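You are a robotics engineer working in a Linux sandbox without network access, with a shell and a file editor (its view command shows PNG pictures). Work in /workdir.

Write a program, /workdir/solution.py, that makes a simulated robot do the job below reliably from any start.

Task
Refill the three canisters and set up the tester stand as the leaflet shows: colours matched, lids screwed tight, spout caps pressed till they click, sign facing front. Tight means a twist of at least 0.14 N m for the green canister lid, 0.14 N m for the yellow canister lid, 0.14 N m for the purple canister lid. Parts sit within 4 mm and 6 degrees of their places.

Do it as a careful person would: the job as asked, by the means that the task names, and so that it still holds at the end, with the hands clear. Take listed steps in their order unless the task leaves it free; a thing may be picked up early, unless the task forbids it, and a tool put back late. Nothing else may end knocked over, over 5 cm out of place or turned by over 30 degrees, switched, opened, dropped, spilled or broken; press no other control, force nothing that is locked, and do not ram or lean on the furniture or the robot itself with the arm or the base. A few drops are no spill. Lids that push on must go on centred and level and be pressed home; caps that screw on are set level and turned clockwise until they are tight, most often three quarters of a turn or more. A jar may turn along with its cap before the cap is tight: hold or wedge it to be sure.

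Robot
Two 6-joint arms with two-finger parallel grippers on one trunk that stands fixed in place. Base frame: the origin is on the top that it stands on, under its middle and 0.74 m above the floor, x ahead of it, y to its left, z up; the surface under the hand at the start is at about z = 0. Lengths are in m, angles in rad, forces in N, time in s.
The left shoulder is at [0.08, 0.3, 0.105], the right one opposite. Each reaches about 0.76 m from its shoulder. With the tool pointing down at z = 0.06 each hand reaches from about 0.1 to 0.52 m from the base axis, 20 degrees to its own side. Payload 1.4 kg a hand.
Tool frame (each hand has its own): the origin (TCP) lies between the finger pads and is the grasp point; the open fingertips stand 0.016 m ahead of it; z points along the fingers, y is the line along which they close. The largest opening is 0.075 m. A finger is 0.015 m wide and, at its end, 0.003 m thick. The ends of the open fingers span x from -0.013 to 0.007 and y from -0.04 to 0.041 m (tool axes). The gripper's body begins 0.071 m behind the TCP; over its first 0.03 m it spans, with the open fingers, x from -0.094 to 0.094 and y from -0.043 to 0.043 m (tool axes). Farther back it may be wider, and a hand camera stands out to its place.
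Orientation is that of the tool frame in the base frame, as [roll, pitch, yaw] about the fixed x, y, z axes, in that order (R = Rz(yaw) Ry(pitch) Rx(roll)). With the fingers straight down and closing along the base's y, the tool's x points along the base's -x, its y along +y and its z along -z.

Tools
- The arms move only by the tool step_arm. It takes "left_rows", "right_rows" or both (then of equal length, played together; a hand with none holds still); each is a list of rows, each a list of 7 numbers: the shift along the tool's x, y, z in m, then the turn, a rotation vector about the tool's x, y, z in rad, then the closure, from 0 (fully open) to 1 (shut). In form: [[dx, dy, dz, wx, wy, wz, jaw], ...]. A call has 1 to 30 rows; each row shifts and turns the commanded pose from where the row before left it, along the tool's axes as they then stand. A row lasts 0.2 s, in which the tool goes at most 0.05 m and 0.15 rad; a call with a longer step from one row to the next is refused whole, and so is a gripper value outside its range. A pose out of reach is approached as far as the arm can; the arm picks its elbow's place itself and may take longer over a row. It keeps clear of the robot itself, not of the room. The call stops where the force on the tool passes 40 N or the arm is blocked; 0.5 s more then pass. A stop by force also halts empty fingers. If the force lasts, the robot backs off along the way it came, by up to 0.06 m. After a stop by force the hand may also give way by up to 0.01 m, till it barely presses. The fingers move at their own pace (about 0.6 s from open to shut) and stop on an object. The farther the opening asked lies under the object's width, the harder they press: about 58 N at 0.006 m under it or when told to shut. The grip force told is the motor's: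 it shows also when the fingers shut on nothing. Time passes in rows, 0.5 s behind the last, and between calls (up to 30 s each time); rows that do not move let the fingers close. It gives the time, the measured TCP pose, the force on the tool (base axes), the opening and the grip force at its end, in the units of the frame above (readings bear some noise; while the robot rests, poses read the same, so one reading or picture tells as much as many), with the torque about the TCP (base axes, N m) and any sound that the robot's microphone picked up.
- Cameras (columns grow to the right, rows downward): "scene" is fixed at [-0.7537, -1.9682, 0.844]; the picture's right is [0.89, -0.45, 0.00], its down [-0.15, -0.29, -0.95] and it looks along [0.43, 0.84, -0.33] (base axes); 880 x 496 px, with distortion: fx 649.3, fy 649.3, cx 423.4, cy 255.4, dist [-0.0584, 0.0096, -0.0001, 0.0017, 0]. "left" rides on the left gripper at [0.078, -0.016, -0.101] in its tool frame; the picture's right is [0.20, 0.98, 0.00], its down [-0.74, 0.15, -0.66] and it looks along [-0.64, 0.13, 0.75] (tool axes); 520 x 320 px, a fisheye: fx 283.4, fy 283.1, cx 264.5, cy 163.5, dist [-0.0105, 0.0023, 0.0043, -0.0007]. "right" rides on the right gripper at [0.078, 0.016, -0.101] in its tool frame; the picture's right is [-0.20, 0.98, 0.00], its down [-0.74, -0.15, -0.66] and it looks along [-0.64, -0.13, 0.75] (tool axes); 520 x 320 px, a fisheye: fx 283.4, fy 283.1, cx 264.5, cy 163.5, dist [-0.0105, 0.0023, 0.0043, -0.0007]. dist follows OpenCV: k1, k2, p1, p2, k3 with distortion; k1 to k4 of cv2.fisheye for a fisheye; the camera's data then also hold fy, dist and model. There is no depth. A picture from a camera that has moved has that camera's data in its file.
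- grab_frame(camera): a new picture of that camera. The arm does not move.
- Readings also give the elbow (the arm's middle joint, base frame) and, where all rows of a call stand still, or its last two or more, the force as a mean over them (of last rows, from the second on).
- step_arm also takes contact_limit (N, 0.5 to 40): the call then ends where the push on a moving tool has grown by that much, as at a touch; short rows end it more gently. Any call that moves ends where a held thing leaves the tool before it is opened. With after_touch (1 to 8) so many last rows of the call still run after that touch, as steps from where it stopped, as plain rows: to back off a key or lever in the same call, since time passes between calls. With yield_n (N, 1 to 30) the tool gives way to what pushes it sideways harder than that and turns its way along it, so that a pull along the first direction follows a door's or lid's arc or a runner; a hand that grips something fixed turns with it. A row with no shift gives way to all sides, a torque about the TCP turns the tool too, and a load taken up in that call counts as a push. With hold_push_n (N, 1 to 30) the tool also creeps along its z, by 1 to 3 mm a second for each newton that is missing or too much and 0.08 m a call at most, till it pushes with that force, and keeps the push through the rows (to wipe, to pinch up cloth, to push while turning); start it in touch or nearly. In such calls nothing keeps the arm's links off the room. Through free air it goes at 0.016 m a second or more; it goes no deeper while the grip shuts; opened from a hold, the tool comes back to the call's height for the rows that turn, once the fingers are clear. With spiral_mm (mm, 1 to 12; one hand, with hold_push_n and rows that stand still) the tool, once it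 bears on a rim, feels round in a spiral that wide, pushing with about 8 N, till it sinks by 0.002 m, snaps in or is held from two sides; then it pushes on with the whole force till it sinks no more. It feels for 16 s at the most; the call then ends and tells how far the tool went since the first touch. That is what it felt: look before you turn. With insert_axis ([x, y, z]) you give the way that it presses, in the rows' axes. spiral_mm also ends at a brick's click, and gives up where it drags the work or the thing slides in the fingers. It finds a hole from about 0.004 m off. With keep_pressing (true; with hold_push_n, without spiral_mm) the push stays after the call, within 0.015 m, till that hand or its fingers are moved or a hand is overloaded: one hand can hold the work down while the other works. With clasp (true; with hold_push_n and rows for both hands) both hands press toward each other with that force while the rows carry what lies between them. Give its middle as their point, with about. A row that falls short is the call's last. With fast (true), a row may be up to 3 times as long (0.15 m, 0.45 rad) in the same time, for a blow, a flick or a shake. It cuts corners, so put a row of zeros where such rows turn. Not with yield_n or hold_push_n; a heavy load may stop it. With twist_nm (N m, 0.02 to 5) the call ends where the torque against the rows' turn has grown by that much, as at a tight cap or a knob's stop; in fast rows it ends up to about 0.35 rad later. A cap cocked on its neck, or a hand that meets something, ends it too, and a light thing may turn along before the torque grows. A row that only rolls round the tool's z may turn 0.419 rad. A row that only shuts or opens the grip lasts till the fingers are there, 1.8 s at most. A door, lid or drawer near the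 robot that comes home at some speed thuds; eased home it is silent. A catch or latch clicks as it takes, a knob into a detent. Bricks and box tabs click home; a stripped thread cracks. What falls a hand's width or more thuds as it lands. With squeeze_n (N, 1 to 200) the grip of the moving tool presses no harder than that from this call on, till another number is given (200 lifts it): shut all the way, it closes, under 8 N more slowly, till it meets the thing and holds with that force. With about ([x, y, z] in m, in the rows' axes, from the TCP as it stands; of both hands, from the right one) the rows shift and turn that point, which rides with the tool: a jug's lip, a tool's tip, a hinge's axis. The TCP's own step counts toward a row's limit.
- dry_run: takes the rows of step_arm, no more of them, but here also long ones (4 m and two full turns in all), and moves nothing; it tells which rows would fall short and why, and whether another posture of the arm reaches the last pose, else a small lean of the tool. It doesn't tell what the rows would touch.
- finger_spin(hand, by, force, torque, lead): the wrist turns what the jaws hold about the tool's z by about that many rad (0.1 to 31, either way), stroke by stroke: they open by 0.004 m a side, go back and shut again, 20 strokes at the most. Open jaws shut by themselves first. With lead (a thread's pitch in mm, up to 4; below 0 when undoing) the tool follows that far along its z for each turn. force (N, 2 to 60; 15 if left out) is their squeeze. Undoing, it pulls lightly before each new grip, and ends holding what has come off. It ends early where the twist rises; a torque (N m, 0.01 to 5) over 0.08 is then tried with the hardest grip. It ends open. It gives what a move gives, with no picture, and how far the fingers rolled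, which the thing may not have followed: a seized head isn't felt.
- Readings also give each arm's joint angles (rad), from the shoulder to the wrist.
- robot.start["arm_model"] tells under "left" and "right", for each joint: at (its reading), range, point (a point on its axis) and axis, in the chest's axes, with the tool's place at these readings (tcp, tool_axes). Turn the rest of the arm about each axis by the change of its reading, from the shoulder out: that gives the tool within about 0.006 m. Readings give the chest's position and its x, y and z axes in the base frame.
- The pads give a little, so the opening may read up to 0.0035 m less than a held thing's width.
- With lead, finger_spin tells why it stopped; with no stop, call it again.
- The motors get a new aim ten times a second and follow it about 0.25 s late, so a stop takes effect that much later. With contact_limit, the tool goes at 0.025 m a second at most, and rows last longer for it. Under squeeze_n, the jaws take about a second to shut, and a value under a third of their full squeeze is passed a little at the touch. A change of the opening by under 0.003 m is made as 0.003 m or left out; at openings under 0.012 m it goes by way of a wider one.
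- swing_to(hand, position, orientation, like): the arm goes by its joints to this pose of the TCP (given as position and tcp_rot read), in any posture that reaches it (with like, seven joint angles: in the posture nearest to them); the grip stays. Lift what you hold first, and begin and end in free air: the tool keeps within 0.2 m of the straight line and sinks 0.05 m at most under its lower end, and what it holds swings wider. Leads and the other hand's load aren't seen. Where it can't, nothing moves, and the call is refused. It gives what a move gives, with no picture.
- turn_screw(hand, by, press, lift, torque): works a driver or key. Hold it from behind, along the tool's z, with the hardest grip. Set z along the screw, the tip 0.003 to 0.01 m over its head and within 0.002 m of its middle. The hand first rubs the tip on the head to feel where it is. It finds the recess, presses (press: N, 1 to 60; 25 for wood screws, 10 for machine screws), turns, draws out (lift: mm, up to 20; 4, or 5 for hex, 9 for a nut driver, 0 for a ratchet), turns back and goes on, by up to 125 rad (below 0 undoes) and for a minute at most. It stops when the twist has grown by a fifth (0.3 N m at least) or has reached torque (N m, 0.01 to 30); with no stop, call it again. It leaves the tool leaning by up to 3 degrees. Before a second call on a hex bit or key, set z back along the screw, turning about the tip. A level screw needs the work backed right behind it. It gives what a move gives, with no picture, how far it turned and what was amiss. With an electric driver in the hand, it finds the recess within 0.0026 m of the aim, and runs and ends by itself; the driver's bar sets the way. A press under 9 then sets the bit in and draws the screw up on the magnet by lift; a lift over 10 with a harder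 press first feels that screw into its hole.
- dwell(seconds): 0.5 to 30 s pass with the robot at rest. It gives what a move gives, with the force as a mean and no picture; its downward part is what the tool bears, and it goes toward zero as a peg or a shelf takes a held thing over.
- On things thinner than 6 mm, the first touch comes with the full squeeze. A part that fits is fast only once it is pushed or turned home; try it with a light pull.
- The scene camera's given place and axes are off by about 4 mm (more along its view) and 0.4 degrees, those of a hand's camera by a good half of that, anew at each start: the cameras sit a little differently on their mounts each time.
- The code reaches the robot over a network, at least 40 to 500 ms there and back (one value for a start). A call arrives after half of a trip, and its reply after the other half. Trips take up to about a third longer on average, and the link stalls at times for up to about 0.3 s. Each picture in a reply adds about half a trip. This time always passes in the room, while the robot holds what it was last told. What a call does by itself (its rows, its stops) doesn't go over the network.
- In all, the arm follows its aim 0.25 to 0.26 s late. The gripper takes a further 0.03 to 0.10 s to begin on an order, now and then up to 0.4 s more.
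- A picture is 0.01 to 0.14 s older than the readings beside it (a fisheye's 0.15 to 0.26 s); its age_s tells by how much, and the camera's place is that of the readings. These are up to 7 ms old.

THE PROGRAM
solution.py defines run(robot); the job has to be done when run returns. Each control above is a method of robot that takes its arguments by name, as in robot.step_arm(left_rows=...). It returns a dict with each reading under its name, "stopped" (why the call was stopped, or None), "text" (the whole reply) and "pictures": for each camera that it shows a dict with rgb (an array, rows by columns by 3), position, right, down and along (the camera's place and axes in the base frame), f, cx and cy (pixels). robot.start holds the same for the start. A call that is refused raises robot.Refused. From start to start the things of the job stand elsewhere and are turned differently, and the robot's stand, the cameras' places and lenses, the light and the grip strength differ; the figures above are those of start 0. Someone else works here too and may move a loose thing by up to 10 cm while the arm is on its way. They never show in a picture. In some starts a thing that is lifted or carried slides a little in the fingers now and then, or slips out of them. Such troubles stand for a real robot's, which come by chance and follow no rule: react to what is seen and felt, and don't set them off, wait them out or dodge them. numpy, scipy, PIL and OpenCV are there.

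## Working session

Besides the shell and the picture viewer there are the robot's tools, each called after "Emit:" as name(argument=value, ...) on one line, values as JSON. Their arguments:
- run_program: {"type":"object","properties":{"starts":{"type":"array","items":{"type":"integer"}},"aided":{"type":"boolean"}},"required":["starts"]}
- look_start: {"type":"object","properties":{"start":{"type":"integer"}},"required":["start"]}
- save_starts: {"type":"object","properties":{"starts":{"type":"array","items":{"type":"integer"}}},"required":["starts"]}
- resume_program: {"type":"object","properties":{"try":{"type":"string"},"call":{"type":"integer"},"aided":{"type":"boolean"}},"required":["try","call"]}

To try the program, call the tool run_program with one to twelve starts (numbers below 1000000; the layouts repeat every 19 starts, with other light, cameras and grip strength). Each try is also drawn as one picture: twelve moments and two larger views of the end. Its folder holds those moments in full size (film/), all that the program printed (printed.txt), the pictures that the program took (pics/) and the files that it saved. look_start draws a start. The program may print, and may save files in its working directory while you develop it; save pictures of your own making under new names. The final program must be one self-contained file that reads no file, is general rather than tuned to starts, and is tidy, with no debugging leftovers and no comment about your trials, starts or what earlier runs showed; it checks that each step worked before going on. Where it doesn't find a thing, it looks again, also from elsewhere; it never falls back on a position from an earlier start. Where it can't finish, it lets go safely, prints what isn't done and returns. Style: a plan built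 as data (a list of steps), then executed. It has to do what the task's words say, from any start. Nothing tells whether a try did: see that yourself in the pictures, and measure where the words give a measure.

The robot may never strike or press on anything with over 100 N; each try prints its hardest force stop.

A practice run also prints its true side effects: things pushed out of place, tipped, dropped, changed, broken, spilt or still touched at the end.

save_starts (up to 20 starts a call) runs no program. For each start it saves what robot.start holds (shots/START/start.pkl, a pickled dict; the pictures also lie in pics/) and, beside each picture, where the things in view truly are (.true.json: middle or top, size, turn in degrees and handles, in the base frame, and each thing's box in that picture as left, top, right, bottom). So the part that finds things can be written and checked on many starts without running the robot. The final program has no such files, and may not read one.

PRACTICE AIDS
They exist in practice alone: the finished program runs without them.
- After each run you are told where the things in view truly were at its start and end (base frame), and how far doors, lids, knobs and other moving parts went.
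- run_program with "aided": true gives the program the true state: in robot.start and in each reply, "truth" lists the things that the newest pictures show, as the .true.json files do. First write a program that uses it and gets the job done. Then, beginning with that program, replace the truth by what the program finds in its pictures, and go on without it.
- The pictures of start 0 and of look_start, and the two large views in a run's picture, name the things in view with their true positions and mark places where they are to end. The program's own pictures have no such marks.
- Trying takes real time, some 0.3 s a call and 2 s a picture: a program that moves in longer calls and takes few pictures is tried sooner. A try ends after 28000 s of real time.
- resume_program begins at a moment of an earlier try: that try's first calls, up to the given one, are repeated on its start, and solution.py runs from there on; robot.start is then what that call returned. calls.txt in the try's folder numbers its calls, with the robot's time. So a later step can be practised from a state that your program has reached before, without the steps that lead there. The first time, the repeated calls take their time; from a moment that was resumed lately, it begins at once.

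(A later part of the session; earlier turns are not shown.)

```bash
cd /workdir; cat dev/src/1_head.py
```

```text
"""Refill the three wipes canisters and set up the tester stand as its leaflet shows.

The hand cameras find every part by fitting its outline to the edges in their pictures.
One Kalman filter holds the parts' poses together with the errors of both arms' readings,
so each picture also calibrates the arm that took it. The job is a list of steps, and each
step is checked by sight or feel before the next begins. Units are m, rad, N and s.
"""
import itertools
from collections import namedtuple

import cv2
import numpy as np
from scipy.ndimage import binary_closing, minimum_filter1d
from scipy.spatial.distance import cdist
from scipy.spatial.transform import Rotation

COLOURS = ("green", "yellow", "purple")
UP = np.array([0.0, 0.0, 1.0])
HEADINGS = np.radians(np.arange(-180, 180, 15))


class Trouble(Exception):
    """An action did not work out; the step may be tried again."""


class NoRoute(Trouble):
    """The arm cannot get there without touching something."""


# ---------------------------------------------------------------- poses

def turn(vector):
    return cv2.Rodrigues(np.asarray(vector, float))[0]


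def turn_vector(matrix):
    return Rotation.from_matrix(matrix).as_rotvec()


def pose(position=(0, 0, 0), axes=np.eye(3)):
    result = np.eye(4)
    result[:3, :3], result[:3, 3] = axes, position
    return result


def inverse(frame):
    return pose(-frame[:3, :3].T @ frame[:3, 3], frame[:3, :3].T)


def twist_pose(twist):
    return pose(twist[:3], turn(twist[3:]))


def adjoint(frame):
    """Takes a small shift and turn in the frame's own axes to the outer axes."""
    axes = frame[:3, :3]
    return np.block([[axes, np.cross(frame[:3, 3], axes.T).T], [np.zeros((3, 3)), axes]])


def apply(frame, points):
    return np.asarray(points) @ frame[:3, :3].T + frame[:3, 3]


def shifted(frame, shift):
    return pose(frame[:3, 3] + shift, frame[:3, :3])


def turned(frame, vector, pivot):
    axes = turn(vector)
    return pose(pivot - axes @ pivot, axes) @ frame


def blend(first, second, share):
    swing = turn_vector(second[:3, :3] @ first[:3, :3].T)
    return pose(first[:3, 3] + share * (second[:3, 3] - first[:3, 3]), turn(share * swing) @ first[:3, :3])


def nearest_axes(columns):
    left, _, right = np.linalg.svd(np.array(columns, float).T)
    return left @ right


def tool_axes(heading, lean):
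    """Fingers down, leaning towards the heading and closing across it."""
    return turn(UP * heading) @ turn([0, -lean, 0]) @ np.diag([-1.0, 1.0, -1.0])


def lean_of(frame):
    """The angle between a frame's z and the vertical."""
    return float(np.arccos(np.clip(frame[2, 2], -1, 1)))


def length(vector):
    return float(np.linalg.norm(vector))


# ---------------------------------------------------------------- the parts' shapes
# Each has its origin under its middle, with z up. An edge's shade names what lies on its
# inner side: a colour, "own" for the part's colour, "light", "dark" or "any".

Tube = namedtuple("Tube", "y inner outer bottom top")
Box = namedtuple("Box", "low high")
Circle = namedtuple("Circle", "y radius z outward upward shade")
Flank = namedtuple("Flank", "radius bottom top shade")
Line = namedtuple("Line", "start end inward facing shade")
Shape = namedtuple("Shape", "solids edges width height colour_z")

RING_Y = {"green": 0.095, "yellow": 0.0, "purple": -0.095}
PLATE_Z, RING_Z, SLOT_X, RAIL_Z, BLOCK_SLOT_Z = 0.006, 0.03, -0.066, 0.0153, 0.005
SIGN_END = 0.075


def rectangle(x0, x1, y, z, sense, shade, facing=0):
    """Four level edges. With facing, each counts only from its outer (1) or inner (-1) side."""
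    sides = [((x0, -y), (x0, y), (1, 0)), ((x1, -y), (x1, y), (-1, 0)),
             ((x0, y), (x1, y), (0, -1)), ((x0, -y), (x1, -y), (0, 1))]
    return [Line((*a, z), (*b, z), (sense * u, sense * v, 0), (-facing * u, -facing * v, 0) if facing else UP, shade)
            for a, b, (u, v) in sides]


def stand_shape():
    solids = [Box((-0.078, -0.145, 0), (0.039, 0.145, PLATE_Z)),
              Box((SLOT_X - 0.006, -0.08, 0), (SLOT_X + 0.006, 0.08, RAIL_Z))]
    edges = (rectangle(-0.0775, 0.0391, 0.1444, PLATE_Z, 1, "dark", -1) + rectangle(-0.0775, 0.0391, 0.1444, 0, 1, "dark", 1)
             + rectangle(SLOT_X - 0.006, SLOT_X + 0.006, 0.0796, RAIL_Z, 1, "light")
             + rectangle(SLOT_X - 0.0019, SLOT_X + 0.0019, 0.0755, RAIL_Z, -1, "light"))
    for colour, y in RING_Y.items():
        solids.append(Tube(y, 0.0282, 0.032, 0, RING_Z - 0.0005))
        edges += [Circle(y, 0.032, RING_Z, -1, 0, colour), Circle(y, 0.0276, RING_Z - 0.002, 1, 0, colour),
                  Circle(y, 0.032, PLATE_Z, 0, 1, colour), Circle(y, 0.0277, PLATE_Z, 0, 1, colour)]
    return Shape(solids, edges, 0.29, RING_Z, 0.02)


def sign_shape():
    """A thin red board along y, with its printed face towards -x."""
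    x, y, z = 0.0015, SIGN_END, 0.045
    edges = []
    for end in (-y, y):
        edges += [Line((-x, 0, z), (-x, end, z), (1, 0, 0), UP, "own"), Line((x, 0, z), (x, end, z), (-1, 0, 0), (-1, 0, 0), "own"),
                  Line((-x, end, z), (x, end, z), (0, -np.sign(end), 0), (-1, 0, 0), "own")]
    for side, shade in ((1, "own"), (-1, "any")):
        for end in (-y, y):
            edges += [Line((side * x, 0, 0), (side * x, end, 0), (-side, 0, 1), (side, 0, 0), shade),
                      Line((side * x, end, 0), (side * x, end, z), (0, -np.sign(end), 0), (side, 0, 0), shade)]
    return Shape([Box((-x, -y, 0), (x, y, z))], edges, 2 * x, z, 0.035)


def fingers_shape():
    """The edges of the open fingers that their own camera sees, in the tool frame."""
    edges = []
    for side in (-1, 1):
        edges.append(Line((-0.0088, side * 0.0375, 0.012), (-0.0389, side * 0.0375, -0.03), (1, 0, 0), (1, 0, 0), "dark"))
        edges += [Line((0.0076, side * y0, z0), (0.0076, side * y1, z1), (0, -side, 0), (1, 0, 0), "dark")
                  for y0, z0, y1, z1 in ((0.0396, 0.012, 0.0426, -0.005), (0.0434, -0.012, 0.0549, -0.04))]
    return Shape([], edges, 0, 0, 0.1)


SHAPES = {
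    "fingers": fingers_shape(),
    "stand": stand_shape(),
    "sign": sign_shape(),
    "block": Shape([Box((-0.016, -0.05, 0), (0.016, 0.05, 0.015))], [], 0.032, 0.015, 0),
    "canister": Shape([Tube(0, 0.0238, 0.0262, 0, 0.099)],
                      [Circle(0, 0.0264, 0.0003, 0, 1, "light"), Circle(0, 0.0266, 0.0106, 0, 1, "own"),
                       Circle(0, 0.0267, 0.0814, 0, -1, "own"), Flank(0.0268, 0.015, 0.077, "own"),
                       Circle(0, 0.0268, 0.0999, -1, 0, "light"), Circle(0, 0.0232, 0.0989, 1, 0, "light")], 0.053, 0.1, 0.046),
    "roll": Shape([Tube(0, 0, 0.0212, 0, 0.0816), Tube(0, 0, 0.005, 0, 0.101)],
                  [Circle(0, 0.0219, 0.0157, 0, 1, "own"), Circle(0, 0.0219, 0.0543, 0, -1, "own"), Flank(0.022, 0.019, 0.051, "own"),
                   Flank(0.022, 0.057, 0.079, "any"), Circle(0, 0.0211, 0.0815, -1, 0, "light")], 0.044, 0.101, 0.035),
    "lid": Shape([Tube(0, 0.009, 0.0306, 0, 0.0167), Tube(0, 0.009, 0.012, 0, 0.023)],
                 [Circle(0, 0.0307, 0, 0, 1, "own"), Circle(0, 0.0307, 0.0168, -1, 0, "own"),
                  Circle(0, 0.0088, 0.023, 1, 0, "own")], 0.0612, 0.023, 0.012),
    "cap": Shape([Tube(0, 0, 0.0163, 0, 0.013)],
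                 [Circle(0, 0.0163, 0.0003, 0, 1, "own"), Circle(0, 0.0164, 0.013, -1, 0, "own")], 0.0326, 0.014, 0.009),
}


def sample_edge(edge, eye):
    """Points on an edge as seen from the eye, with its direction and the way to its inner side."""
    if isinstance(edge, Circle):
        angles = np.linspace(0, 2 * np.pi, 48 if edge.radius > 0.01 else 20, endpoint=False)
        out = np.c_[np.cos(angles), np.sin(angles), 0 * angles]
        return out * edge.radius + [0, edge.y, edge.z], np.cross(UP, out), out * edge.outward + UP * edge.upward
    if isinstance(edge, Flank):
        spread = np.arccos(min(1, edge.radius / max(length(eye[:2]), 1e-6)))
        angles = np.arctan2(eye[1], eye[0]) + np.repeat([-spread, spread], 12)
        out = np.c_[np.cos(angles), np.sin(angles), 0 * angles]
        return out * edge.radius + np.outer(np.tile(np.linspace(edge.bottom, edge.top, 12), 2), UP), out * 0 + UP, -out
    run = np.subtract(edge.end, edge.start)
    count = int(np.clip(length(run) / 0.003, 2, 24))
    points = edge.start + np.outer((np.arange(count) + 0.5) / count, run)
    if np.dot(eye - edge.start, edge.facing) < 0:
        points = points[:0]
    return points, points * 0 + run / length(run), points * 0 + edge.inward


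def hides(solid, eye, points, grow):
    """Which points the solid, grown by so much, hides from the eye."""
    ray = points - eye
    ray[np.abs(ray) < 1e-9] = 1e-9
    if isinstance(solid, Box):
        ends = np.array([(np.array(solid.low) - grow - eye) / ray, (np.array(solid.high) + grow - eye) / ray])
        return np.maximum(ends.min(0).max(1), 0) < np.minimum(ends.max(0).min(1), 1)
    ends = np.clip((np.array([[solid.bottom - grow], [solid.top + grow]]) - eye[2]) / ray[:, 2], 0, 1)
    first, last = ends.min(0), ends.max(0)
    start, ray = eye[:2] - [0, solid.y], ray[:, :2]
    closest = np.clip(-(ray @ start) / (ray ** 2).sum(1), first, last)
    radii = np.linalg.norm(start + np.array([first, closest, last])[..., None] * ray, axis=2)
    return (last > first) & (radii[1] < solid.outer + grow) & (radii.max(0) > solid.inner - grow)


def distance_to(solid, points):
    if isinstance(solid, Box):
        outside = np.maximum(solid.low - points, points - solid.high)
    else:
        outside = np.stack([np.hypot(points[..., 0], points[..., 1] - solid.y) - solid.outer,
                            np.maximum(solid.bottom - points[..., 2], points[..., 2] - solid.top)], -1)
    return np.linalg.norm(np.maximum(outside, 0), axis=-1) + np.minimum(outside.max(-1), 0)


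def surface_points(solid):
    if isinstance(solid, Box):
        return np.array(list(itertools.product(*map(np.linspace, solid.low, solid.high, (2, 9, 3)))))
    angles = np.linspace(0, 2 * np.pi, 10, endpoint=False)
    return np.array([[radius * np.cos(a), solid.y + radius * np.sin(a), z] for z in np.linspace(solid.bottom, solid.top, 4)
                     for radius, a in [(0, 0), *itertools.product([solid.outer], angles)]])


class Seat(namedtuple("Seat", "support place entry mouth released")):
    """Where a part is to rest on its support, and at what heights over that it comes in, meets the mouth and is released."""

    def pose(self, above=0.0):
        return self.support.pose @ self.place @ pose(UP * above) if self.support else shifted(self.place, UP * above)

    def release(self):
        return self.pose(self.released)

    def height(self, part):
        return (part.pose - self.pose())[2, 3]

    def has_taken(self, part):
        """Whether the part is so far into the mouth that it may be released."""
        x, y, z = (part.pose - self.release())[:3, 3]
        return np.hypot(x, y) < 0.006 and z < max(0.003, 0.35 * (self.mouth - self.released))


class Part:
    """A thing on the bench. While an arm holds it, its place is told in that tool's frame."""

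    def __init__(self, kind, colour=None):
        self.kind, self.colour, self.shape = kind, colour, SHAPES[kind]
        self.name = f"{colour} {kind}" if colour in COLOURS else kind
        self.place = None
        self.lost_at = np.array([0.3, 0, 0])
        self.seat = None
        self.taken_from = None
        self.missed = False
        self.holder = None
        self.support = None
        self.states = None

    @property
    def pose(self):
        return self.holder.tool @ self.place if self.holder else self.place

    @property
    def lost(self):
        return self.missed and self.place is None

    @property
    def handled(self):
        return self.taken_from is not None

    @property
    def hidden(self):
        """A roll in its canister and a cap on its lid show no outline of their own."""
        return bool(self.support) and self.kind in ("roll", "cap")

    @property
    def position(self):
        return self.pose[:3, 3]

    @property
    def fallen(self):
        return lean_of(self.pose) > 0.8

    @property
    def frame(self):
        """The pose, but without its turn if that makes no difference to a grip."""
        return self.pose if self.kind == "sign" or self.fallen else pose(self.position)

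    def lying(self, spot, heading):
        """The pose of a canister or roll on its side at this spot of the bench."""
        axes = turn(UP * heading) @ turn([0, np.pi / 2, 0])
        return pose(spot + UP * self.shape.width / 2, axes) @ pose(-UP * self.shape.colour_z)
```

```bash
cd /workdir; cat dev/src/2_arm.py
```

```text
# ---------------------------------------------------------------- the arms

JOINTS = [0, 1, 3, 4, 5, 6]
SQUARE = np.array([0, 0, 1, 1, 1, 0]) * np.pi / 2
STIFFNESS = np.array([80, 80, 80, 10, 10, 10])
LEAST_BEND = 0.56
OPEN_GAP = 0.075
# A finger's sections, in the tool frame: z, its two ends in x, and its thickness.
FINGER = [(0.016, -0.007, 0.0075, 0.003), (0.0, -0.018, 0.0075, 0.005), (-0.015, -0.029, 0.008, 0.008),
          (-0.03, -0.041, 0.008, 0.014), (-0.045, -0.062, 0.008, 0.023), (-0.06, -0.095, 0.008, 0.029)]
PAD = np.array([-0.001, 0.0, 0.008])
# An arm's errors: joint offsets, play in the joints, and the poses of its base and its tool.
OFFSETS, PLAY, BASE, TOOL = (slice(6 * i, 6 * i + 6) for i in range(4))
PLAY_SPREAD = 0.0022
ERROR_SPREAD = np.repeat([0.025, PLAY_SPREAD, 0.007, 0.015, 0.005, 0.01], [6, 6, 3, 3, 3, 3])


def finger_points(gap, side, count=2):
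    return np.array([[x, side * (gap / 2 + y), z] for z, back, front, thickness in FINGER
                     for x in np.linspace(back, front, count) for y in (0, thickness)])


class Arm:
    """One arm: its kinematics, its calibration and the calls that move it."""

    def __init__(self, link, side):
        self.link, self.side = link, side
        start = link.reading
        model, chest = start["arm_model"][side], np.array(start["chest position"])
        self.limits = np.array(model["range"])[JOINTS]
        self.limits[2, 0] = LEAST_BEND
        self.zero = np.array(model["at"])[JOINTS]
        self.pivots = np.array(model["point"])[JOINTS] + chest
        self.axes = np.array([axis / length(axis) for axis in np.array(model["axis"])[JOINTS]])
        self.tip = pose(model["tcp"] + chest, nearest_axes(model["tool_axes"]))
        self.tip, self.pivots, self.axes = self.chain(SQUARE)
        self.zero = SQUARE
        tool = pose(self.read("position"), Rotation.from_euler("xyz", self.read("tcp_rot")).as_matrix())
        camera = start["pictures"][side]
        self.mount = inverse(tool) @ pose(camera["position"], nearest_axes([camera[k] for k in ("right", "down", "along")]))
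        self.mount_checked = False
        self.errors = np.zeros(len(ERROR_SPREAD))
        self.states = None
        self.seen_at = self.joints
        self.aim = self.told
        self.jaw = 0.0
        self.load = None

    def read(self, name):
        return self.link.reading[f"{self.side}_{name}"]

    @property
    def joints(self):
        return np.array(self.read("joint angles"))[JOINTS]

    @property
    def gap(self):
        return self.read("finger_gap")

    @property
    def told(self):
        """The tool's pose by the bare readings."""
        return self.chain(self.joints)[0]

    @property
    def tool(self):
        return self.true_tool(self.joints)

    @property
    def camera(self):
        return self.tool @ self.mount

    def chain(self, joints):
        """The uncalibrated tool pose, and a point on each joint's axis with its direction."""
        frame, pivots, axes = np.eye(4), [], []
        for pivot, axis, angle in zip(self.pivots, self.axes, joints - self.zero):
            pivots.append(apply(frame, pivot))
            axes.append(frame[:3, :3] @ axis)
            frame = frame @ turned(np.eye(4), axis * angle, pivot)
        return frame @ self.tip, np.array(pivots), np.array(axes)

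    def base_error(self):
        return pose(self.pivots[0]) @ twist_pose(self.errors[BASE]) @ pose(-self.pivots[0])

    def true_tool(self, joints):
        frame = self.chain(joints + self.errors[OFFSETS] + self.errors[PLAY])[0]
        return self.base_error() @ frame @ twist_pose(self.errors[TOOL])

    def error_twists(self):
        """How each error moves the hand, as twists in the base frame."""
        _, pivots, axes = self.chain(self.joints + self.errors[OFFSETS])
        joints = adjoint(self.base_error()) @ np.vstack([np.cross(pivots, axes).T, axes.T])
        return np.hstack([joints, joints, adjoint(pose(self.pivots[0])), adjoint(self.tool)])

    def solve(self, tool, margin=0.02):
        """The joint readings that put the tool truly at this pose, or None."""
        frame = inverse(self.base_error()) @ tool @ inverse(twist_pose(self.errors[TOOL])) @ inverse(self.tip)
        base, shoulder, elbow, wrist = self.pivots[:4]
        hub = np.array([*self.pivots[5, :2], self.pivots[4, 2]])
        centre = apply(frame, hub) - base
        heading = np.arctan2(centre[1], centre[0])
        rest = turn(-UP * heading) @ frame[:3, :3]
        pitch = np.arctan2(rest[0, 2], rest[2, 2])
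        reach = turn(-UP * heading) @ centre + base - turn([0, pitch, 0]) @ (hub - wrist) - shoulder
        upper, fore = length(elbow - shoulder), length(wrist - elbow)
        cosine = (reach @ reach - upper ** 2 - fore ** 2) / (2 * upper * fore)
        if abs(cosine) > 0.98:
            return None
        bend = np.arccos(cosine)
        lift = np.arctan2(reach[0], reach[2]) - np.arctan2(fore * np.sin(bend), upper + fore * cosine)
        bend -= np.arctan2((wrist - elbow)[0], (wrist - elbow)[2])
        joints = SQUARE - self.errors[OFFSETS] - self.errors[PLAY] + [
            heading * self.axes[0, 2], lift, bend, pitch - lift - bend,
            np.arcsin(np.clip(-rest[1, 2], -1, 1)) * self.axes[4, 0], np.arctan2(rest[1, 0], rest[1, 1]) * self.axes[5, 2]]
        inside = (joints > self.limits[:, 0] + margin) & (joints < self.limits[:, 1] - margin)
        return joints if inside.all() and abs(joints[4] - SQUARE[4]) < 1.3 else None

    def hand_balls(self, gap):
        """Balls (x, y, z, radius) that cover the fingers, gripper and camera, in the tool frame."""
        points = np.vstack([finger_points(gap, side, 6) for side in (-1, 1)]
                           + [list(itertools.product(np.linspace(-0.098, 0.01, 6), np.linspace(-0.045, 0.045, 5), [-0.063, -0.09]))])
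        lens = self.mount[:3, 3]
        balls = [[*(lens + [0.009, 0, -0.011]), 0.021], [0.04, lens[1] / 2, -0.12, 0.012], [0.01, 0, -0.123, 0.012]]
        balls += [[-0.044, 0, z, 0.032] for z in (-0.11, -0.145, -0.18)]
        return np.vstack([np.c_[points, np.zeros(len(points))], balls])

    def link_balls(self, joints):
        """Balls along the base and upper arm, and along the forearm and wrist."""
        _, pivots, axes = self.chain(joints + self.errors[OFFSETS])
        near = [[*self.pivots[0, :2], 0.04, 0.055]] + [[*p, 0.042] for p in np.linspace(pivots[1], pivots[2], 8)]
        far = [[*p, 0.04] for p in np.linspace(pivots[2], pivots[3], 7)]
        far.append([*(pivots[4] + 0.02 * axes[4] * self.axes[4, 0]), 0.042])
        return np.array(near), np.array(far)

    def body_balls(self):
        hand = self.hand_balls(self.gap)
        return np.vstack([np.c_[apply(self.tool, hand[:, :3]), hand[:, 3]], *self.link_balls(self.joints)])

    def strain(self, joints):
        """A cost for a posture that is twisted or close to a joint's end."""
        slack = np.minimum(joints - self.limits[:, 0], self.limits[:, 1] - joints)
        twisted = 0.08 * joints[5] ** 2 + 0.8 * (joints[4] - SQUARE[4]) ** 2 + 10 * max(0, abs(joints[0]) - 1.5)
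        return twisted + (np.clip(1 - slack / 0.25, 0, None) ** 2).sum()

    def play(self, aims, **options):
        """Send the aim through these uncalibrated poses. Only a contact that was asked for may stop it."""
        rows, start = [], self.aim
        for aim in aims:
            step = inverse(self.aim) @ aim
            count = int(max(length(step[:3, 3]) / 0.048, length(turn_vector(step[:3, :3])) / 0.145)) + 1
            for stop in [blend(self.aim, aim, (i + 1) / count) for i in range(count)]:
                step = inverse(self.aim) @ stop
                rows.append([*map(float, step[:3, 3]), *map(float, turn_vector(step[:3, :3])), float(self.jaw)])
                self.aim = stop
        for first in range(0, len(rows), 30):
            reply = self.link.call("step_arm", **{f"{self.side}_rows": rows[first:first + 30]}, **options)
            stopped = reply["stopped"] or "out of reach" in reply["text"] and "stopped at the end of its reach"
            if stopped and "as was asked" in stopped:
                line, way = ((frame - start)[:3, 3] for frame in (self.aim, self.told))
                self.aim = blend(start, self.aim, np.clip(way @ line / (line @ line), 0, 1))
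                return
            if stopped:
                self.aim = self.told
                raise Trouble(f"the {self.side} arm was {stopped}")

    def travel(self, path):
        """Follow joint waypoints through free air. There the tool comes to rest near its aim, which keeps that from drifting."""
        self.play([self.chain(joints)[0] for joints in path])
        self.aim = blend(self.aim, self.told, 0.25)

    def aim_for(self, tool, force=0.0):
        """Where to aim so that the soft joints keep the tool at a true pose while its pads press down so hard."""
        joints = self.solve(tool, -0.2)
        if joints is None:
            raise Trouble(f"the {self.side} arm cannot reach there")
        _, pivots, axes = self.chain(joints + self.errors[OFFSETS])
        return self.chain(joints - force * np.cross(axes, apply(tool, PAD) - pivots)[:, 2] / STIFFNESS)[0]

    def move(self, tools, **options):
        """Go through these true poses, keeping the aim's present lead over the tool."""
        lead = inverse(self.told) @ self.aim
        self.play([self.aim_for(tool) @ lead for tool in tools], **options)

    def press(self, tools, force):
        """Go through these true poses with no lead but what presses down so hard."""
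        self.play([self.aim_for(tool, force) for tool in tools])

    def steer(self, tool, within, slack=0.0):
        """Close in on a pose by the joints' readings. The tool may stay too low by the slack."""
        for _ in range(2):
            goal = shifted(tool, UP * np.clip((self.tool - tool)[2, 3], -slack, 0))
            miss = inverse(self.tool) @ goal
            if length(miss[:3, 3]) > within or length(turn_vector(miss[:3, :3])) > 12 * within:
                self.move([goal])

    def rise(self, height):
        """Go straight up. At the end of its reach the hand also leans outwards, or rises less."""
        tool = self.tool
        across = np.cross(tool[:3, 3] - self.pivots[0], UP)
        for share, lean in itertools.product((1, 0.7, 0.4), (0, 0.1, 0.2, 0.3)):
            goal = shifted(turned(tool, lean * across / length(across), tool[:3, 3]), UP * share * height)
            if self.solve(goal, 0.03) is not None:
                return self.move([goal])

    def set_gap(self, gap, **options):
        self.jaw = float(np.clip(1 - gap / OPEN_GAP, 0, 1))
        self.play([self.aim], **options)

    def grips(self, part):
        width = part.shape.width
        return -min(0.005, 0.7 * width) < self.gap - width < 0.004 and self.read("grip_force") > 2


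class Link:
    """The calls to the robot, with the newest readings and whether something was heard to snap in."""

    def __init__(self, robot):
        self.robot, self.reading = robot, dict(robot.start)
        self.snapped = False

    def call(self, name, **arguments):
        try:
            reply = getattr(self.robot, name)(**arguments)
        except self.robot.Refused as refusal:
            raise Trouble(f"{name} was refused: {refusal}") from None
        self.reading.update(reply)
        self.snapped |= any(sound in reply["text"] for sound in ("snap", "click"))
        return reply
```

```bash
cd /workdir; cat dev/src/3_vision.py
```

```text
# ---------------------------------------------------------------- pictures

Outline = namedtuple("Outline", "points pixels normals shades")
Fit = namedtuple("Fit", "twist information evidence share count")
# How many pixels away edges are sought in each round of a fit. None first shifts the outline as a whole.
WIDE, NARROW = (None, 6, 4, 2.5, 2), (2.5, 2)


class Picture:
    """A hand camera's picture, with a map of each shade and of what the robot itself hides."""

    def __init__(self, data, arm, arms):
        self.data = data
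        self.links = np.vstack([balls for each in arms for balls in each.link_balls(each.joints)])
        self.links[:, :3] = apply(inverse(arm.camera), self.links[:, :3])
        self.image = cv2.GaussianBlur(data["rgb"].astype(np.float32), (0, 0), 0.6)
        self.size = np.array(self.image.shape[1::-1])
        self.blocked = np.zeros(self.size[::-1], bool)
        logs = np.log(self.image + 12)
        tint = logs[..., 1] - (logs[..., 0] + logs[..., 2]) / 2
        bench = (tint > 0.08) & (tint < 0.25)
        if bench.mean() > 0.03:
            logs += np.log([122, 147, 133], dtype=np.float32) - np.median(logs[bench], axis=0)
        red, green, blue = logs.transpose(2, 0, 1)
        self.shades = {
            "green": np.minimum(green - red - 0.19, green - blue - 0.1) / 0.22,
            "yellow": (np.minimum(red, green) - blue - 3 * np.maximum(0, red - green - 0.3)) / 0.4,
            "purple": np.minimum(blue - green, 2.5 * (red - green + 0.12)) / 0.25,
            "red": (red - green - 0.15 - 1.5 * np.maximum(0, np.abs(green - blue) - 0.15)) / 0.25,
            "light": 3 * (red - 4.6) - 8 * np.minimum(np.abs(green - red), 0.2), "dark": 3 * (4.9 - green), "any": np.ones_like(red)}
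        self.bench = (np.abs(green - red - 0.186) < 0.07) & (np.abs(green - blue - 0.1) < 0.06) & (green > 4.3)
        if not arm.mount_checked and arm.gap > OPEN_GAP - 0.001:
            self.check_mount(arm)
        self.blocked = self.finger_mask(arm)

    def project(self, points):
        data = self.data
        radius = np.hypot(points[..., 0], points[..., 1]) + 1e-12
        angle = np.arctan2(radius, points[..., 2])
        scale = angle * np.polyval([*data["dist"][::-1], 1], angle ** 2) / radius
        return points[..., :2] * scale[..., None] * [data["f"], data["fy"]] + [data["cx"], data["cy"]]

    def rays(self, pixels):
        data = self.data
        flat = (pixels - np.array([data["cx"], data["cy"]])) / [data["f"], data["fy"]]
        bent = np.linalg.norm(flat, axis=1) + 1e-12
        angle = bent / np.polyval([*data["dist"][::-1], 1], bent ** 2)
        return np.c_[flat * (np.sin(angle) / bent)[:, None], np.cos(angle)]

    def check_mount(self, arm):
        """Correct the camera's place on the hand by where it sees the open fingers."""
        fit = self.fit(Part("fingers"), inverse(arm.mount), np.diag(np.repeat([0.0025, 0.003], 3) ** 2), [])
        if fit and fit.share > 0.85:
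            arm.mount, arm.mount_checked = inverse(twist_pose(fit.twist)) @ arm.mount, True

    def finger_mask(self, arm):
        mask = np.zeros(self.size[::-1], np.uint8)
        for side in (-1, 1):
            sections = self.project(apply(inverse(arm.mount), finger_points(arm.gap, side))).reshape(-1, 4, 2)
            for pair in zip(sections, sections[1:]):
                cv2.fillConvexPoly(mask, cv2.convexHull(np.vstack(pair).astype(np.int32)), 1)
        mask[int(0.84 * self.size[1]):] = 1
        return cv2.dilate(mask, cv2.getStructuringElement(cv2.MORPH_ELLIPSE, (9, 9))) > 0

    def shows(self, pixels):
        inside = ((pixels > 3) & (pixels < self.size - 4)).all(1)
        inside[inside] = ~self.blocked[pixels[inside, 1].astype(int), pixels[inside, 0].astype(int)]
        return inside

    def shade_at(self, shades, pixels):
        """Each row of pixels read in its own shade's map."""
        pixels = pixels.astype(np.float32)
        values = np.zeros(pixels.shape[:2], np.float32)
        for shade in set(shades):
            rows = shades == shade
            values[rows] = cv2.remap(self.shades[shade], pixels[rows], None, cv2.INTER_LINEAR, borderMode=cv2.BORDER_REPLICATE)
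        return values

    def outline(self, part, view, others):
        """The part's visible edges if it stood at the pose `view` in the camera frame."""
        eye = inverse(view)[:3, 3]
        pieces = [sample_edge(edge, eye) for edge in part.shape.edges]
        points, along, inward = (np.vstack(column) for column in zip(*pieces))
        shades = np.repeat([part.colour if e.shade == "own" else e.shade for e in part.shape.edges], [len(p[0]) for p in pieces])
        seen = apply(view, points)
        pixels = self.project(seen)
        along, inward = (self.project(apply(view, points + 1e-4 * way)) - pixels for way in (along, inward))
        normals = along[:, ::-1] * [1, -1] / (np.linalg.norm(along, axis=1)[:, None] + 1e-12)
        breadth = (normals * inward).sum(1) * np.linalg.norm(seen, axis=1) / (1e-4 * self.data["f"])
        keep = self.shows(pixels) & (np.abs(breadth) > 0.12)
        nearest = np.clip(seen @ self.links[:, :3].T / (seen ** 2).sum(1)[:, None], 0, 1)[..., None] * seen[:, None]
        keep &= (np.linalg.norm(nearest - self.links[:, :3], axis=2) > self.links[:, 3]).all(1)
        for solid in part.shape.solids:
            keep[keep] = ~hides(solid, eye, points[keep], -0.0005)
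        for other, other_view in others:
            into = inverse(other_view)
            for solid in other.shape.solids:
                keep[keep] = ~hides(solid, into[:3, 3], apply(into, seen[keep]), 0.002)
        return Outline(points[keep], pixels[keep], -np.sign(breadth[keep])[:, None] * normals[keep], shades[keep])

    def best_shift(self, outline, reach):
        """The shift in the picture that lays the outline best on its shades."""
        pixels, normals, shades = (column[::1 + len(outline.pixels) // 150] for column in outline[1:])
        steps = np.linspace(-reach, reach, 2 * min(int(reach / 1.5) + 1, 15) + 1)
        shifts = np.array(list(itertools.product(steps, steps)))
        inner, outer = (np.clip(self.shade_at(shades, (pixels + way * normals)[:, None] + shifts), 0.2, 1.2) for way in (-1.8, 2.2))
        weights = np.where(np.isin(shades, ("light", "dark")), 0.5, 1)
        return shifts[np.argmax(weights @ (inner - outer) * (1 - 0.1 * (shifts ** 2).sum(1) / reach ** 2))]

    def find_edges(self, outline, reach):
        """How far along its normal each point's edge lies, and whether one was found."""
        offsets = np.arange(-reach - 2, reach + 2.01, 0.5)
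        pixels = (outline.pixels[:, None] + offsets[:, None] * outline.normals[:, None]).astype(np.float32)
        profile = cv2.remap(self.image, pixels, None, cv2.INTER_CUBIC, borderMode=cv2.BORDER_REPLICATE)
        profile[outline.shades == "red"] @= np.array([[1, 0, 0], [-1, 0, 0], [0, 0, 0]], np.float32)
        slope = np.linalg.norm(profile[:, 5:-3] - profile[:, 3:-5], axis=2)
        shade = self.shade_at(outline.shades, pixels)
        inner, outer = shade[:, :-8], shade[:, 8:]
        fitting = np.where(np.isin(outline.shades, ("light", "dark"))[:, None], inner > outer + 0.15, inner > 0.7)
        peak = np.pad((slope[:, 1:-1] >= slope[:, :-2]) & (slope[:, 1:-1] > slope[:, 2:]), ((0, 0), (1, 1)))
        offsets = offsets[4:-4]
        merit = (fitting & peak & (slope > 5)) * np.minimum(slope, 25) * np.exp(-0.5 * (offsets / (0.6 * reach)) ** 2)
        rows, best = np.arange(len(merit)), np.clip(merit.argmax(1), 1, len(offsets) - 2)
        before, top, after = (slope[rows, best + i] for i in (-1, 0, 1))
        fine = np.clip(0.5 * (before - after) / np.minimum(before - 2 * top + after, -1e-6), -0.5, 0.5)
        return offsets[best] + 0.5 * fine, merit[rows, best] > 0

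    def pixel_rates(self, points, view):
        """How the points' pixels move with a twist of the part."""
        pixels = self.project(apply(view, points))
        moves = [np.eye(3)[i] for i in range(3)] + [np.cross(np.eye(3)[i], points) for i in range(3)]
        return np.stack([(self.project(apply(view, points + 1e-5 * move)) - pixels) / 1e-5 for move in moves], -1)

    def fit(self, part, view, spread, others, reaches=WIDE):
        """Fit the part's outline, starting from `view` with that covariance. None if out of sight."""
        prior, twist = np.linalg.inv(spread), np.zeros(6)
        grain = max(1.0, 0.2 / length(apply(view, UP * part.shape.colour_z)))
        for reach in reaches:
            now = view @ twist_pose(twist)
            outline = self.outline(part, now, others)
            if len(outline.points) < 16:
                return None
            rates = self.pixel_rates(outline.points, now)
            if reach is None:
                doubt = np.sqrt(np.einsum("nai,ij,naj->na", rates, spread, rates).max(1).mean())
                misses = outline.normals @ self.best_shift(outline, np.clip(3 * doubt, 4, 45))
                found, scales, noise = np.ones(len(misses), bool), [100], 10.0
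            else:
                misses, found = self.find_edges(outline, np.round(reach * grain))
                scales, noise = grain * np.maximum(reach * 0.6 ** np.arange(5), 0.5), grain
            rates = np.einsum("na,nai->ni", outline.normals, rates)
            misses = misses + rates @ twist
            for scale in scales:
                weights = found / (1 + ((misses - rates @ twist) / scale) ** 2) / noise ** 2
                information, evidence = (rates.T * weights) @ rates, rates.T @ (weights * misses)
                twist = np.linalg.solve(information + prior, evidence)
        agree = found & (np.abs(misses - rates @ twist) < 0.8 * grain)
        return Fit(twist, information, evidence, agree.mean(), int(agree.sum()))

    def patches(self, colour):
        """The pixels of each sizeable patch of a colour."""
        mask = ((self.shades[colour] > 0.9) & ~self.blocked).astype(np.uint8)
        count, labels, stats, _ = cv2.connectedComponentsWithStats(cv2.morphologyEx(mask, cv2.MORPH_CLOSE, np.ones((3, 3))))
        return [np.argwhere(labels == i)[:, ::-1] for i in range(1, count) if stats[i, cv2.CC_STAT_AREA] > 90]

    def covers(self, part, view, pixels):
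        """The share of the pixels that the part would cover."""
        into = inverse(view)
        far = apply(into, self.rays(pixels[::1 + len(pixels) // 150]))
        return np.any([hides(solid, into[:3, 3], far, 0.002) for solid in part.shape.solids], axis=0).mean()


# ---------------------------------------------------------------- what is known of the bench

ON_BENCH = (0.03, 0.03, 0.0003, 0.001, 0.001, 0.2)
ON_SIDE = (0.03, 0.03, 0.002, 0.04, 0.04, 0.2)
ASKEW = (0.03, 0.03, 0.006, 0.15, 0.15, 0.2)
OFF_SEAT = (0.004, 0.004, 0.003, 0.1, 0.1, 0.02)
SET_DOWN = (0.002, 0.002, 0.002, 0.02, 0.02, 0.02)
IN_SLOT = (0.0004, 0.0005, 0.001, 0.005, 0.06, 0.003)
IN_HAND = (0.0015, 0.0005, 0.001, 0.01, 0.04, 0.015)
CELL = 0.01
GRID = np.stack(np.meshgrid(np.arange(0, 0.72, CELL), np.arange(-1, 1.1, CELL), [0.0], indexing="ij"), -1)[:, :, 0]
LEAFLET_X, LEAFLET_SLOPE = 0.47, 0.33
FIT_NOISE = np.diag(np.repeat([0.00025, 0.003], 3) ** 2)


class World:
    """The parts' poses and the arms' errors, with one covariance over them all."""

    def __init__(self, arms):
        self.arms = arms
        self.stand, self.sign, self.block = Part("stand"), Part("sign", "red"), Part("block")
        self.parts = [self.stand] + [Part(k, c) for k in ("lid", "canister", "roll", "cap") for c in COLOURS] + [self.sign]
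        self.sign.seat = Seat(self.stand, pose([SLOT_X, 0, PLATE_Z]), 0.06, RAIL_Z - PLATE_Z, 0)
        for colour in COLOURS:
            canister, roll, lid, cap = (self.part(kind, colour) for kind in ("canister", "roll", "lid", "cap"))
            canister.seat = Seat(self.stand, pose([0, RING_Y[colour], PLATE_Z]), 0.039, RING_Z - PLATE_Z, 0)
            roll.seat = Seat(canister, pose(UP * 0.004), 0.111, 0.096, 0.036)
            lid.seat = Seat(canister, pose(UP * 0.0915), 0.0235, 0.0085, 0)
            cap.seat = Seat(lid, pose(UP * 0.017), 0.021, 0.006, 0.001)
        size = 0
        for owner, count in [(arm, len(ERROR_SPREAD)) for arm in arms] + [(part, 6) for part in self.parts]:
            owner.states, size = slice(size, size + count), size + count
        self.covariance = np.diag(np.r_[ERROR_SPREAD, ERROR_SPREAD, np.zeros(6 * len(self.parts))] ** 2)
        self.votes = np.zeros(GRID.shape[:2])

    def part(self, kind, colour=None):
        return next(p for p in self.parts if p.kind == kind and colour in (None, p.colour))

    def known(self):
        return [part for part in self.parts + [self.block] if part.place is not None]

    def put(self, part, place, spread, holder=None, support=None):
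        """Take the part to be at this place, whatever was thought before."""
        part.place, part.holder, part.support = place, holder, support
        self.covariance[part.states, :] = self.covariance[:, part.states] = 0
        self.doubt(part, spread)

    def doubt(self, part, spread):
        """Add doubt about a part's pose, along the base's axes or, while it is held, along the tool's at the pads."""
        into = adjoint(inverse(part.place) @ pose(PAD if part.holder else part.position))
        self.covariance[part.states, part.states] += into * np.square(spread) @ into.T

    def forget(self, part):
        part.lost_at, part.missed = part.position, True
        part.place = part.holder = part.support = None

    def account_for_motion(self, arm):
        """The play in a joint is drawn anew as the joint moves."""
        kept = np.exp(-np.abs(arm.joints - arm.seen_at) / 0.03 - 0.05)
        index = np.arange(arm.states.start, arm.states.stop)[PLAY]
        arm.errors[PLAY] *= kept
        arm.seen_at = arm.joints
        self.covariance[index, :] *= kept[:, None]
        self.covariance[:, index] *= kept
        self.covariance[index, index] += PLAY_SPREAD ** 2 * (1 - kept ** 2)
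        self.covariance[arm.states, arm.states] += np.diag((0.01 * ERROR_SPREAD) ** 2)

    def sensitivity(self, arm, part):
        """How the states change the part's pose as that arm's camera sees it."""
        matrix = np.zeros((6, len(self.covariance)))
        if not part.holder:
            matrix[:, arm.states] = -adjoint(inverse(part.pose)) @ arm.error_twists()
        matrix[:, part.states] = np.eye(6)
        return matrix

    def in_the_way(self, arm, part, view):
        """The other parts that may hide this one, each with its pose in the camera frame."""
        if part is self.sign and not part.handled:
            self.block.place = shifted(part.pose, -UP * BLOCK_SLOT_Z)
        into, result = inverse(arm.camera), []
        sight = apply(view, UP * part.shape.height / 2)
        for other in self.known():
            other_view = into @ other.pose
            middle = apply(other_view, UP * other.shape.height / 2)
            aside = length(middle - sight * np.clip(middle @ sight / (sight @ sight), 0, 1))
            if other is not part and aside < sum(0.16 if p.kind == "stand" else 0.08 for p in (part, other)):
                result.append((other, other_view))
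        return result

    def try_fit(self, arm, picture, part):
        view = inverse(arm.camera) @ part.pose
        if length(view[:3, 3]) > 0.62:
            return None
        matrix = self.sensitivity(arm, part)
        spread = matrix @ self.covariance @ matrix.T + FIT_NOISE
        others = self.in_the_way(arm, part, view)
        fits = [picture.fit(part, view, 2 * spread, others, reaches) for reaches in [WIDE] + [NARROW] * bool(part.holder)]
        rated = [(fit, fit.twist @ np.linalg.solve(spread, fit.twist)) for fit in fits if fit]
        fit, surprise = max(rated, key=lambda pair: pair[0].share - 0.01 * pair[1], default=(None, 0))
        return fit if surprise < 40 else None

    def update(self, arm, part, fit):
        matrix = self.sensitivity(arm, part)
        cross = self.covariance @ matrix.T
        gain = cross @ np.linalg.inv(np.eye(6) + fit.information @ (matrix @ cross + FIT_NOISE))
        change = gain @ fit.evidence
        self.covariance -= gain @ fit.information @ cross.T
        self.covariance = (self.covariance + self.covariance.T) / 2
        for each in self.arms:
            each.errors += change[each.states]
        for each in self.parts:
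            if each.place is not None:
                each.place = each.place @ twist_pose(change[each.states])

    def observe(self, arm, picture):
        """Learn from a picture. Returns the parts that it shows where they were expected, or newly."""
        self.account_for_motion(arm)
        self.map_bench(arm, picture)
        seen = []
        for part in self.parts:
            if part.place is not None and part.holder in (None, arm) and not part.hidden:
                fit = self.try_fit(arm, picture, part)
                if fit and fit.share > 0.5 and fit.count >= 16:
                    self.update(arm, part, fit)
                    seen.append(part)
        seen += self.find_seated(arm, picture)
        seen += self.discover(arm, picture, seen)
        if self.sign in seen and not self.sign.holder and not self.sign.support:
            self.block.place = shifted(self.sign.pose, -UP * BLOCK_SLOT_Z)
            self.read_sign(arm, picture)
        return seen

    def map_bench(self, arm, picture):
        """Vote on which cells of the grid are bare bench."""
        camera = arm.camera
        cells = np.linalg.norm(GRID - camera[:3, 3], axis=2) < 1.7 * camera[2, 3]
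        pixels = picture.project(apply(inverse(camera), GRID[cells]))
        shown = picture.shows(pixels)
        cells[cells] = shown
        self.votes[cells] += picture.bench[tuple(pixels[shown, ::-1].T.astype(int))] - 0.4

    def guesses(self, arm, picture, part, colour, patch):
        """Where the part might stand if this patch of colour belongs to it."""
        camera = arm.camera
        rays = picture.rays(patch) @ camera[:3, :3].T
        if rays[:, 2].max() > -0.25:
            return []
        spots = camera[:3, 3] + rays * ((part.shape.colour_z - camera[2, 3]) / rays[:, 2:])
        middle = spots.mean(0) * [1, 1, 0]
        if not 0.02 < middle[0] < 0.66 or np.ptp(spots, axis=0).max() > (0.22 if part.kind != "cap" else 0.07):
            return []
        if part.place is None and middle[0] < LEAFLET_X:
            part.lost_at = middle
        if part.kind == "stand":
            return [pose(middle, turn(UP * yaw)) @ pose([0, -RING_Y[colour], 0]) for yaw in (0, -0.2, 0.2)]
        if part.kind == "sign":
            (x, y), sides, angle = cv2.minAreaRect(spots[:, :2].astype(np.float32))
            yaw = (np.radians(angle) + np.pi / 2 * (sides[0] > sides[1]) + np.pi / 2) % np.pi - np.pi / 2
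            return [pose([x, y, BLOCK_SLOT_Z], turn(UP * yaw))] if max(sides) > 0.125 else []
        if part.kind in ("lid", "cap"):
            return [pose(middle)]
        towards = (camera[:3, 3] - middle) * [1, 1, 0]
        middle = middle - 0.3 * part.shape.width * towards / length(towards)
        return [pose(middle)] + [part.lying(middle, heading) for heading in HEADINGS[::2] if part.lost]

    def discover(self, arm, picture, seen):
        """Explain patches of colour by loose parts that were not found where expected."""
        found = []
        for colour in COLOURS + ("red",):
            for patch in picture.patches(colour):
                into = inverse(arm.camera)
                shown = [p for p in self.known() if p in seen + found or p.holder or p.support or p is self.stand]
                if any(picture.covers(p, into @ p.pose, patch) > 0.5 for p in shown if p.colour in (colour, None)):
                    continue
                options = [p for p in self.parts if p not in shown and (p.colour == colour or p is self.stand and colour in COLOURS)]
                trials = [self.try_guess(arm, picture, part, guess, spread, patch)
                          for part in options for guess in self.guesses(arm, picture, part, colour, patch)
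                          for spread in [ON_SIDE if lean_of(guess) > 1 else ON_BENCH] + [ASKEW] * part.lost]
                trials = [trial for trial in trials if trial]
                if trials:
                    _, part, guess, spread, fit = max(trials, key=lambda trial: trial[0])
                    self.put(part, guess, spread)
                    self.update(arm, part, fit)
                    found.append(part)
        return found

    def find_seated(self, arm, picture):
        """Lost parts that the picture shows at their seats, or caught on the rim of them."""
        found = []
        for part in self.parts:
            if part.lost and part.handled and part.kind in ("canister", "lid", "sign"):
                places = [part.seat.pose() @ pose([x, y, z]) for x, y in itertools.product((0, -0.01, 0.01), repeat=2)
                          for z in (0, part.seat.mouth)]
                if self.refit(arm, picture, part, places, OFF_SEAT, 0.75):
                    part.support = part.seat.support if part.seat.has_taken(part) else None
                    found.append(part)
        return found

    def try_place(self, arm, picture, part, place, spread):
        """How the part would fit the picture if it were at that place."""
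        kept = part.place, self.covariance.copy()
        self.put(part, place, spread, part.holder, part.support)
        fit = self.try_fit(arm, picture, part)
        part.place, self.covariance = kept
        return fit

    def try_guess(self, arm, picture, part, guess, spread, patch):
        """The merit and the fit of a guess, if it explains the patch. A part is rather thought level than askew."""
        fit = self.try_place(arm, picture, part, guess, spread)
        if fit and fit.share > 0.5:
            shift, swing = fit.twist.reshape(2, 3) @ guess[:3, :3].T
            guess = shifted(turned(guess, swing * UP, guess[:3, 3]), shift * [1, 1, 0])
            fit = self.try_place(arm, picture, part, guess, spread)
        share = fit.share - 0.1 * (spread is ASKEW) if fit else 0
        if share > (0.7 if part.place is None else 0.78) and fit.count >= (250 if part is self.stand else 32):
            cover = picture.covers(part, inverse(arm.camera) @ guess @ twist_pose(fit.twist), patch)
            if cover > 0.9:
                return share * cover, part, guess, spread, fit
        return None

    def refit(self, arm, picture, part, places, spread, share):
        """Take the part to be at whichever of these places fits the picture best. Returns whether any does."""
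        trials = [(self.try_place(arm, picture, part, place, spread), place) for place in places]
        trials = [(fit, place) for fit, place in trials if fit and fit.share > share and fit.count >= 24]
        if trials:
            fit, place = max(trials, key=lambda trial: trial[0].share)
            self.put(part, place, spread, part.holder, part.support)
            self.update(arm, part, fit)
        return bool(trials)

    def refit_load(self, arm, picture):
        """Find the held part again after it has slid or swung between the pads."""
        slides = itertools.product((0, -0.004, 0.004), (0, 0.004, 0.008, 0.012, -0.004), (0, -0.1, 0.1, -0.2, 0.2))
        places = [shifted(turned(arm.load.place, [0, swing, 0], PAD), [x, 0, z]) for x, z, swing in slides]
        return self.refit(arm, picture, arm.load, places, IN_HAND, 0.6)

    def is_capped(self, arm, picture, lid):
        """Whether the lid's own colour covers the dark hole of its spout."""
        hole = [[x, y, lid.shape.height] for x, y in itertools.product(np.linspace(-0.005, 0.005, 5), repeat=2)]
        pixels = picture.project(apply(inverse(arm.camera) @ lid.pose, hole))
        return (picture.shade_at(np.array([lid.colour]), pixels[None]) > 0.7).mean() > 0.9

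    def read_sign(self, arm, picture):
        """Only the back of the sign is plain red: turn its frame round if what is taken for its front looks so."""
        view = inverse(arm.camera) @ self.sign.pose
        eye = inverse(view)[:3, 3]
        pixels = picture.project(apply(view, list(itertools.product([0], np.linspace(-0.06, 0.06, 13), (0.02, 0.027, 0.034)))))
        if eye[0] < -0.3 * length(eye) and picture.shows(pixels).all():
            if (picture.shade_at(np.array(["red"]), pixels[None]) > 0.8).mean() > 0.8:
                self.put(self.sign, self.sign.pose @ pose(axes=turn(UP * np.pi)), (0.002, 0.002, 0.0003, 0.01, 0.01, 0.02))
```

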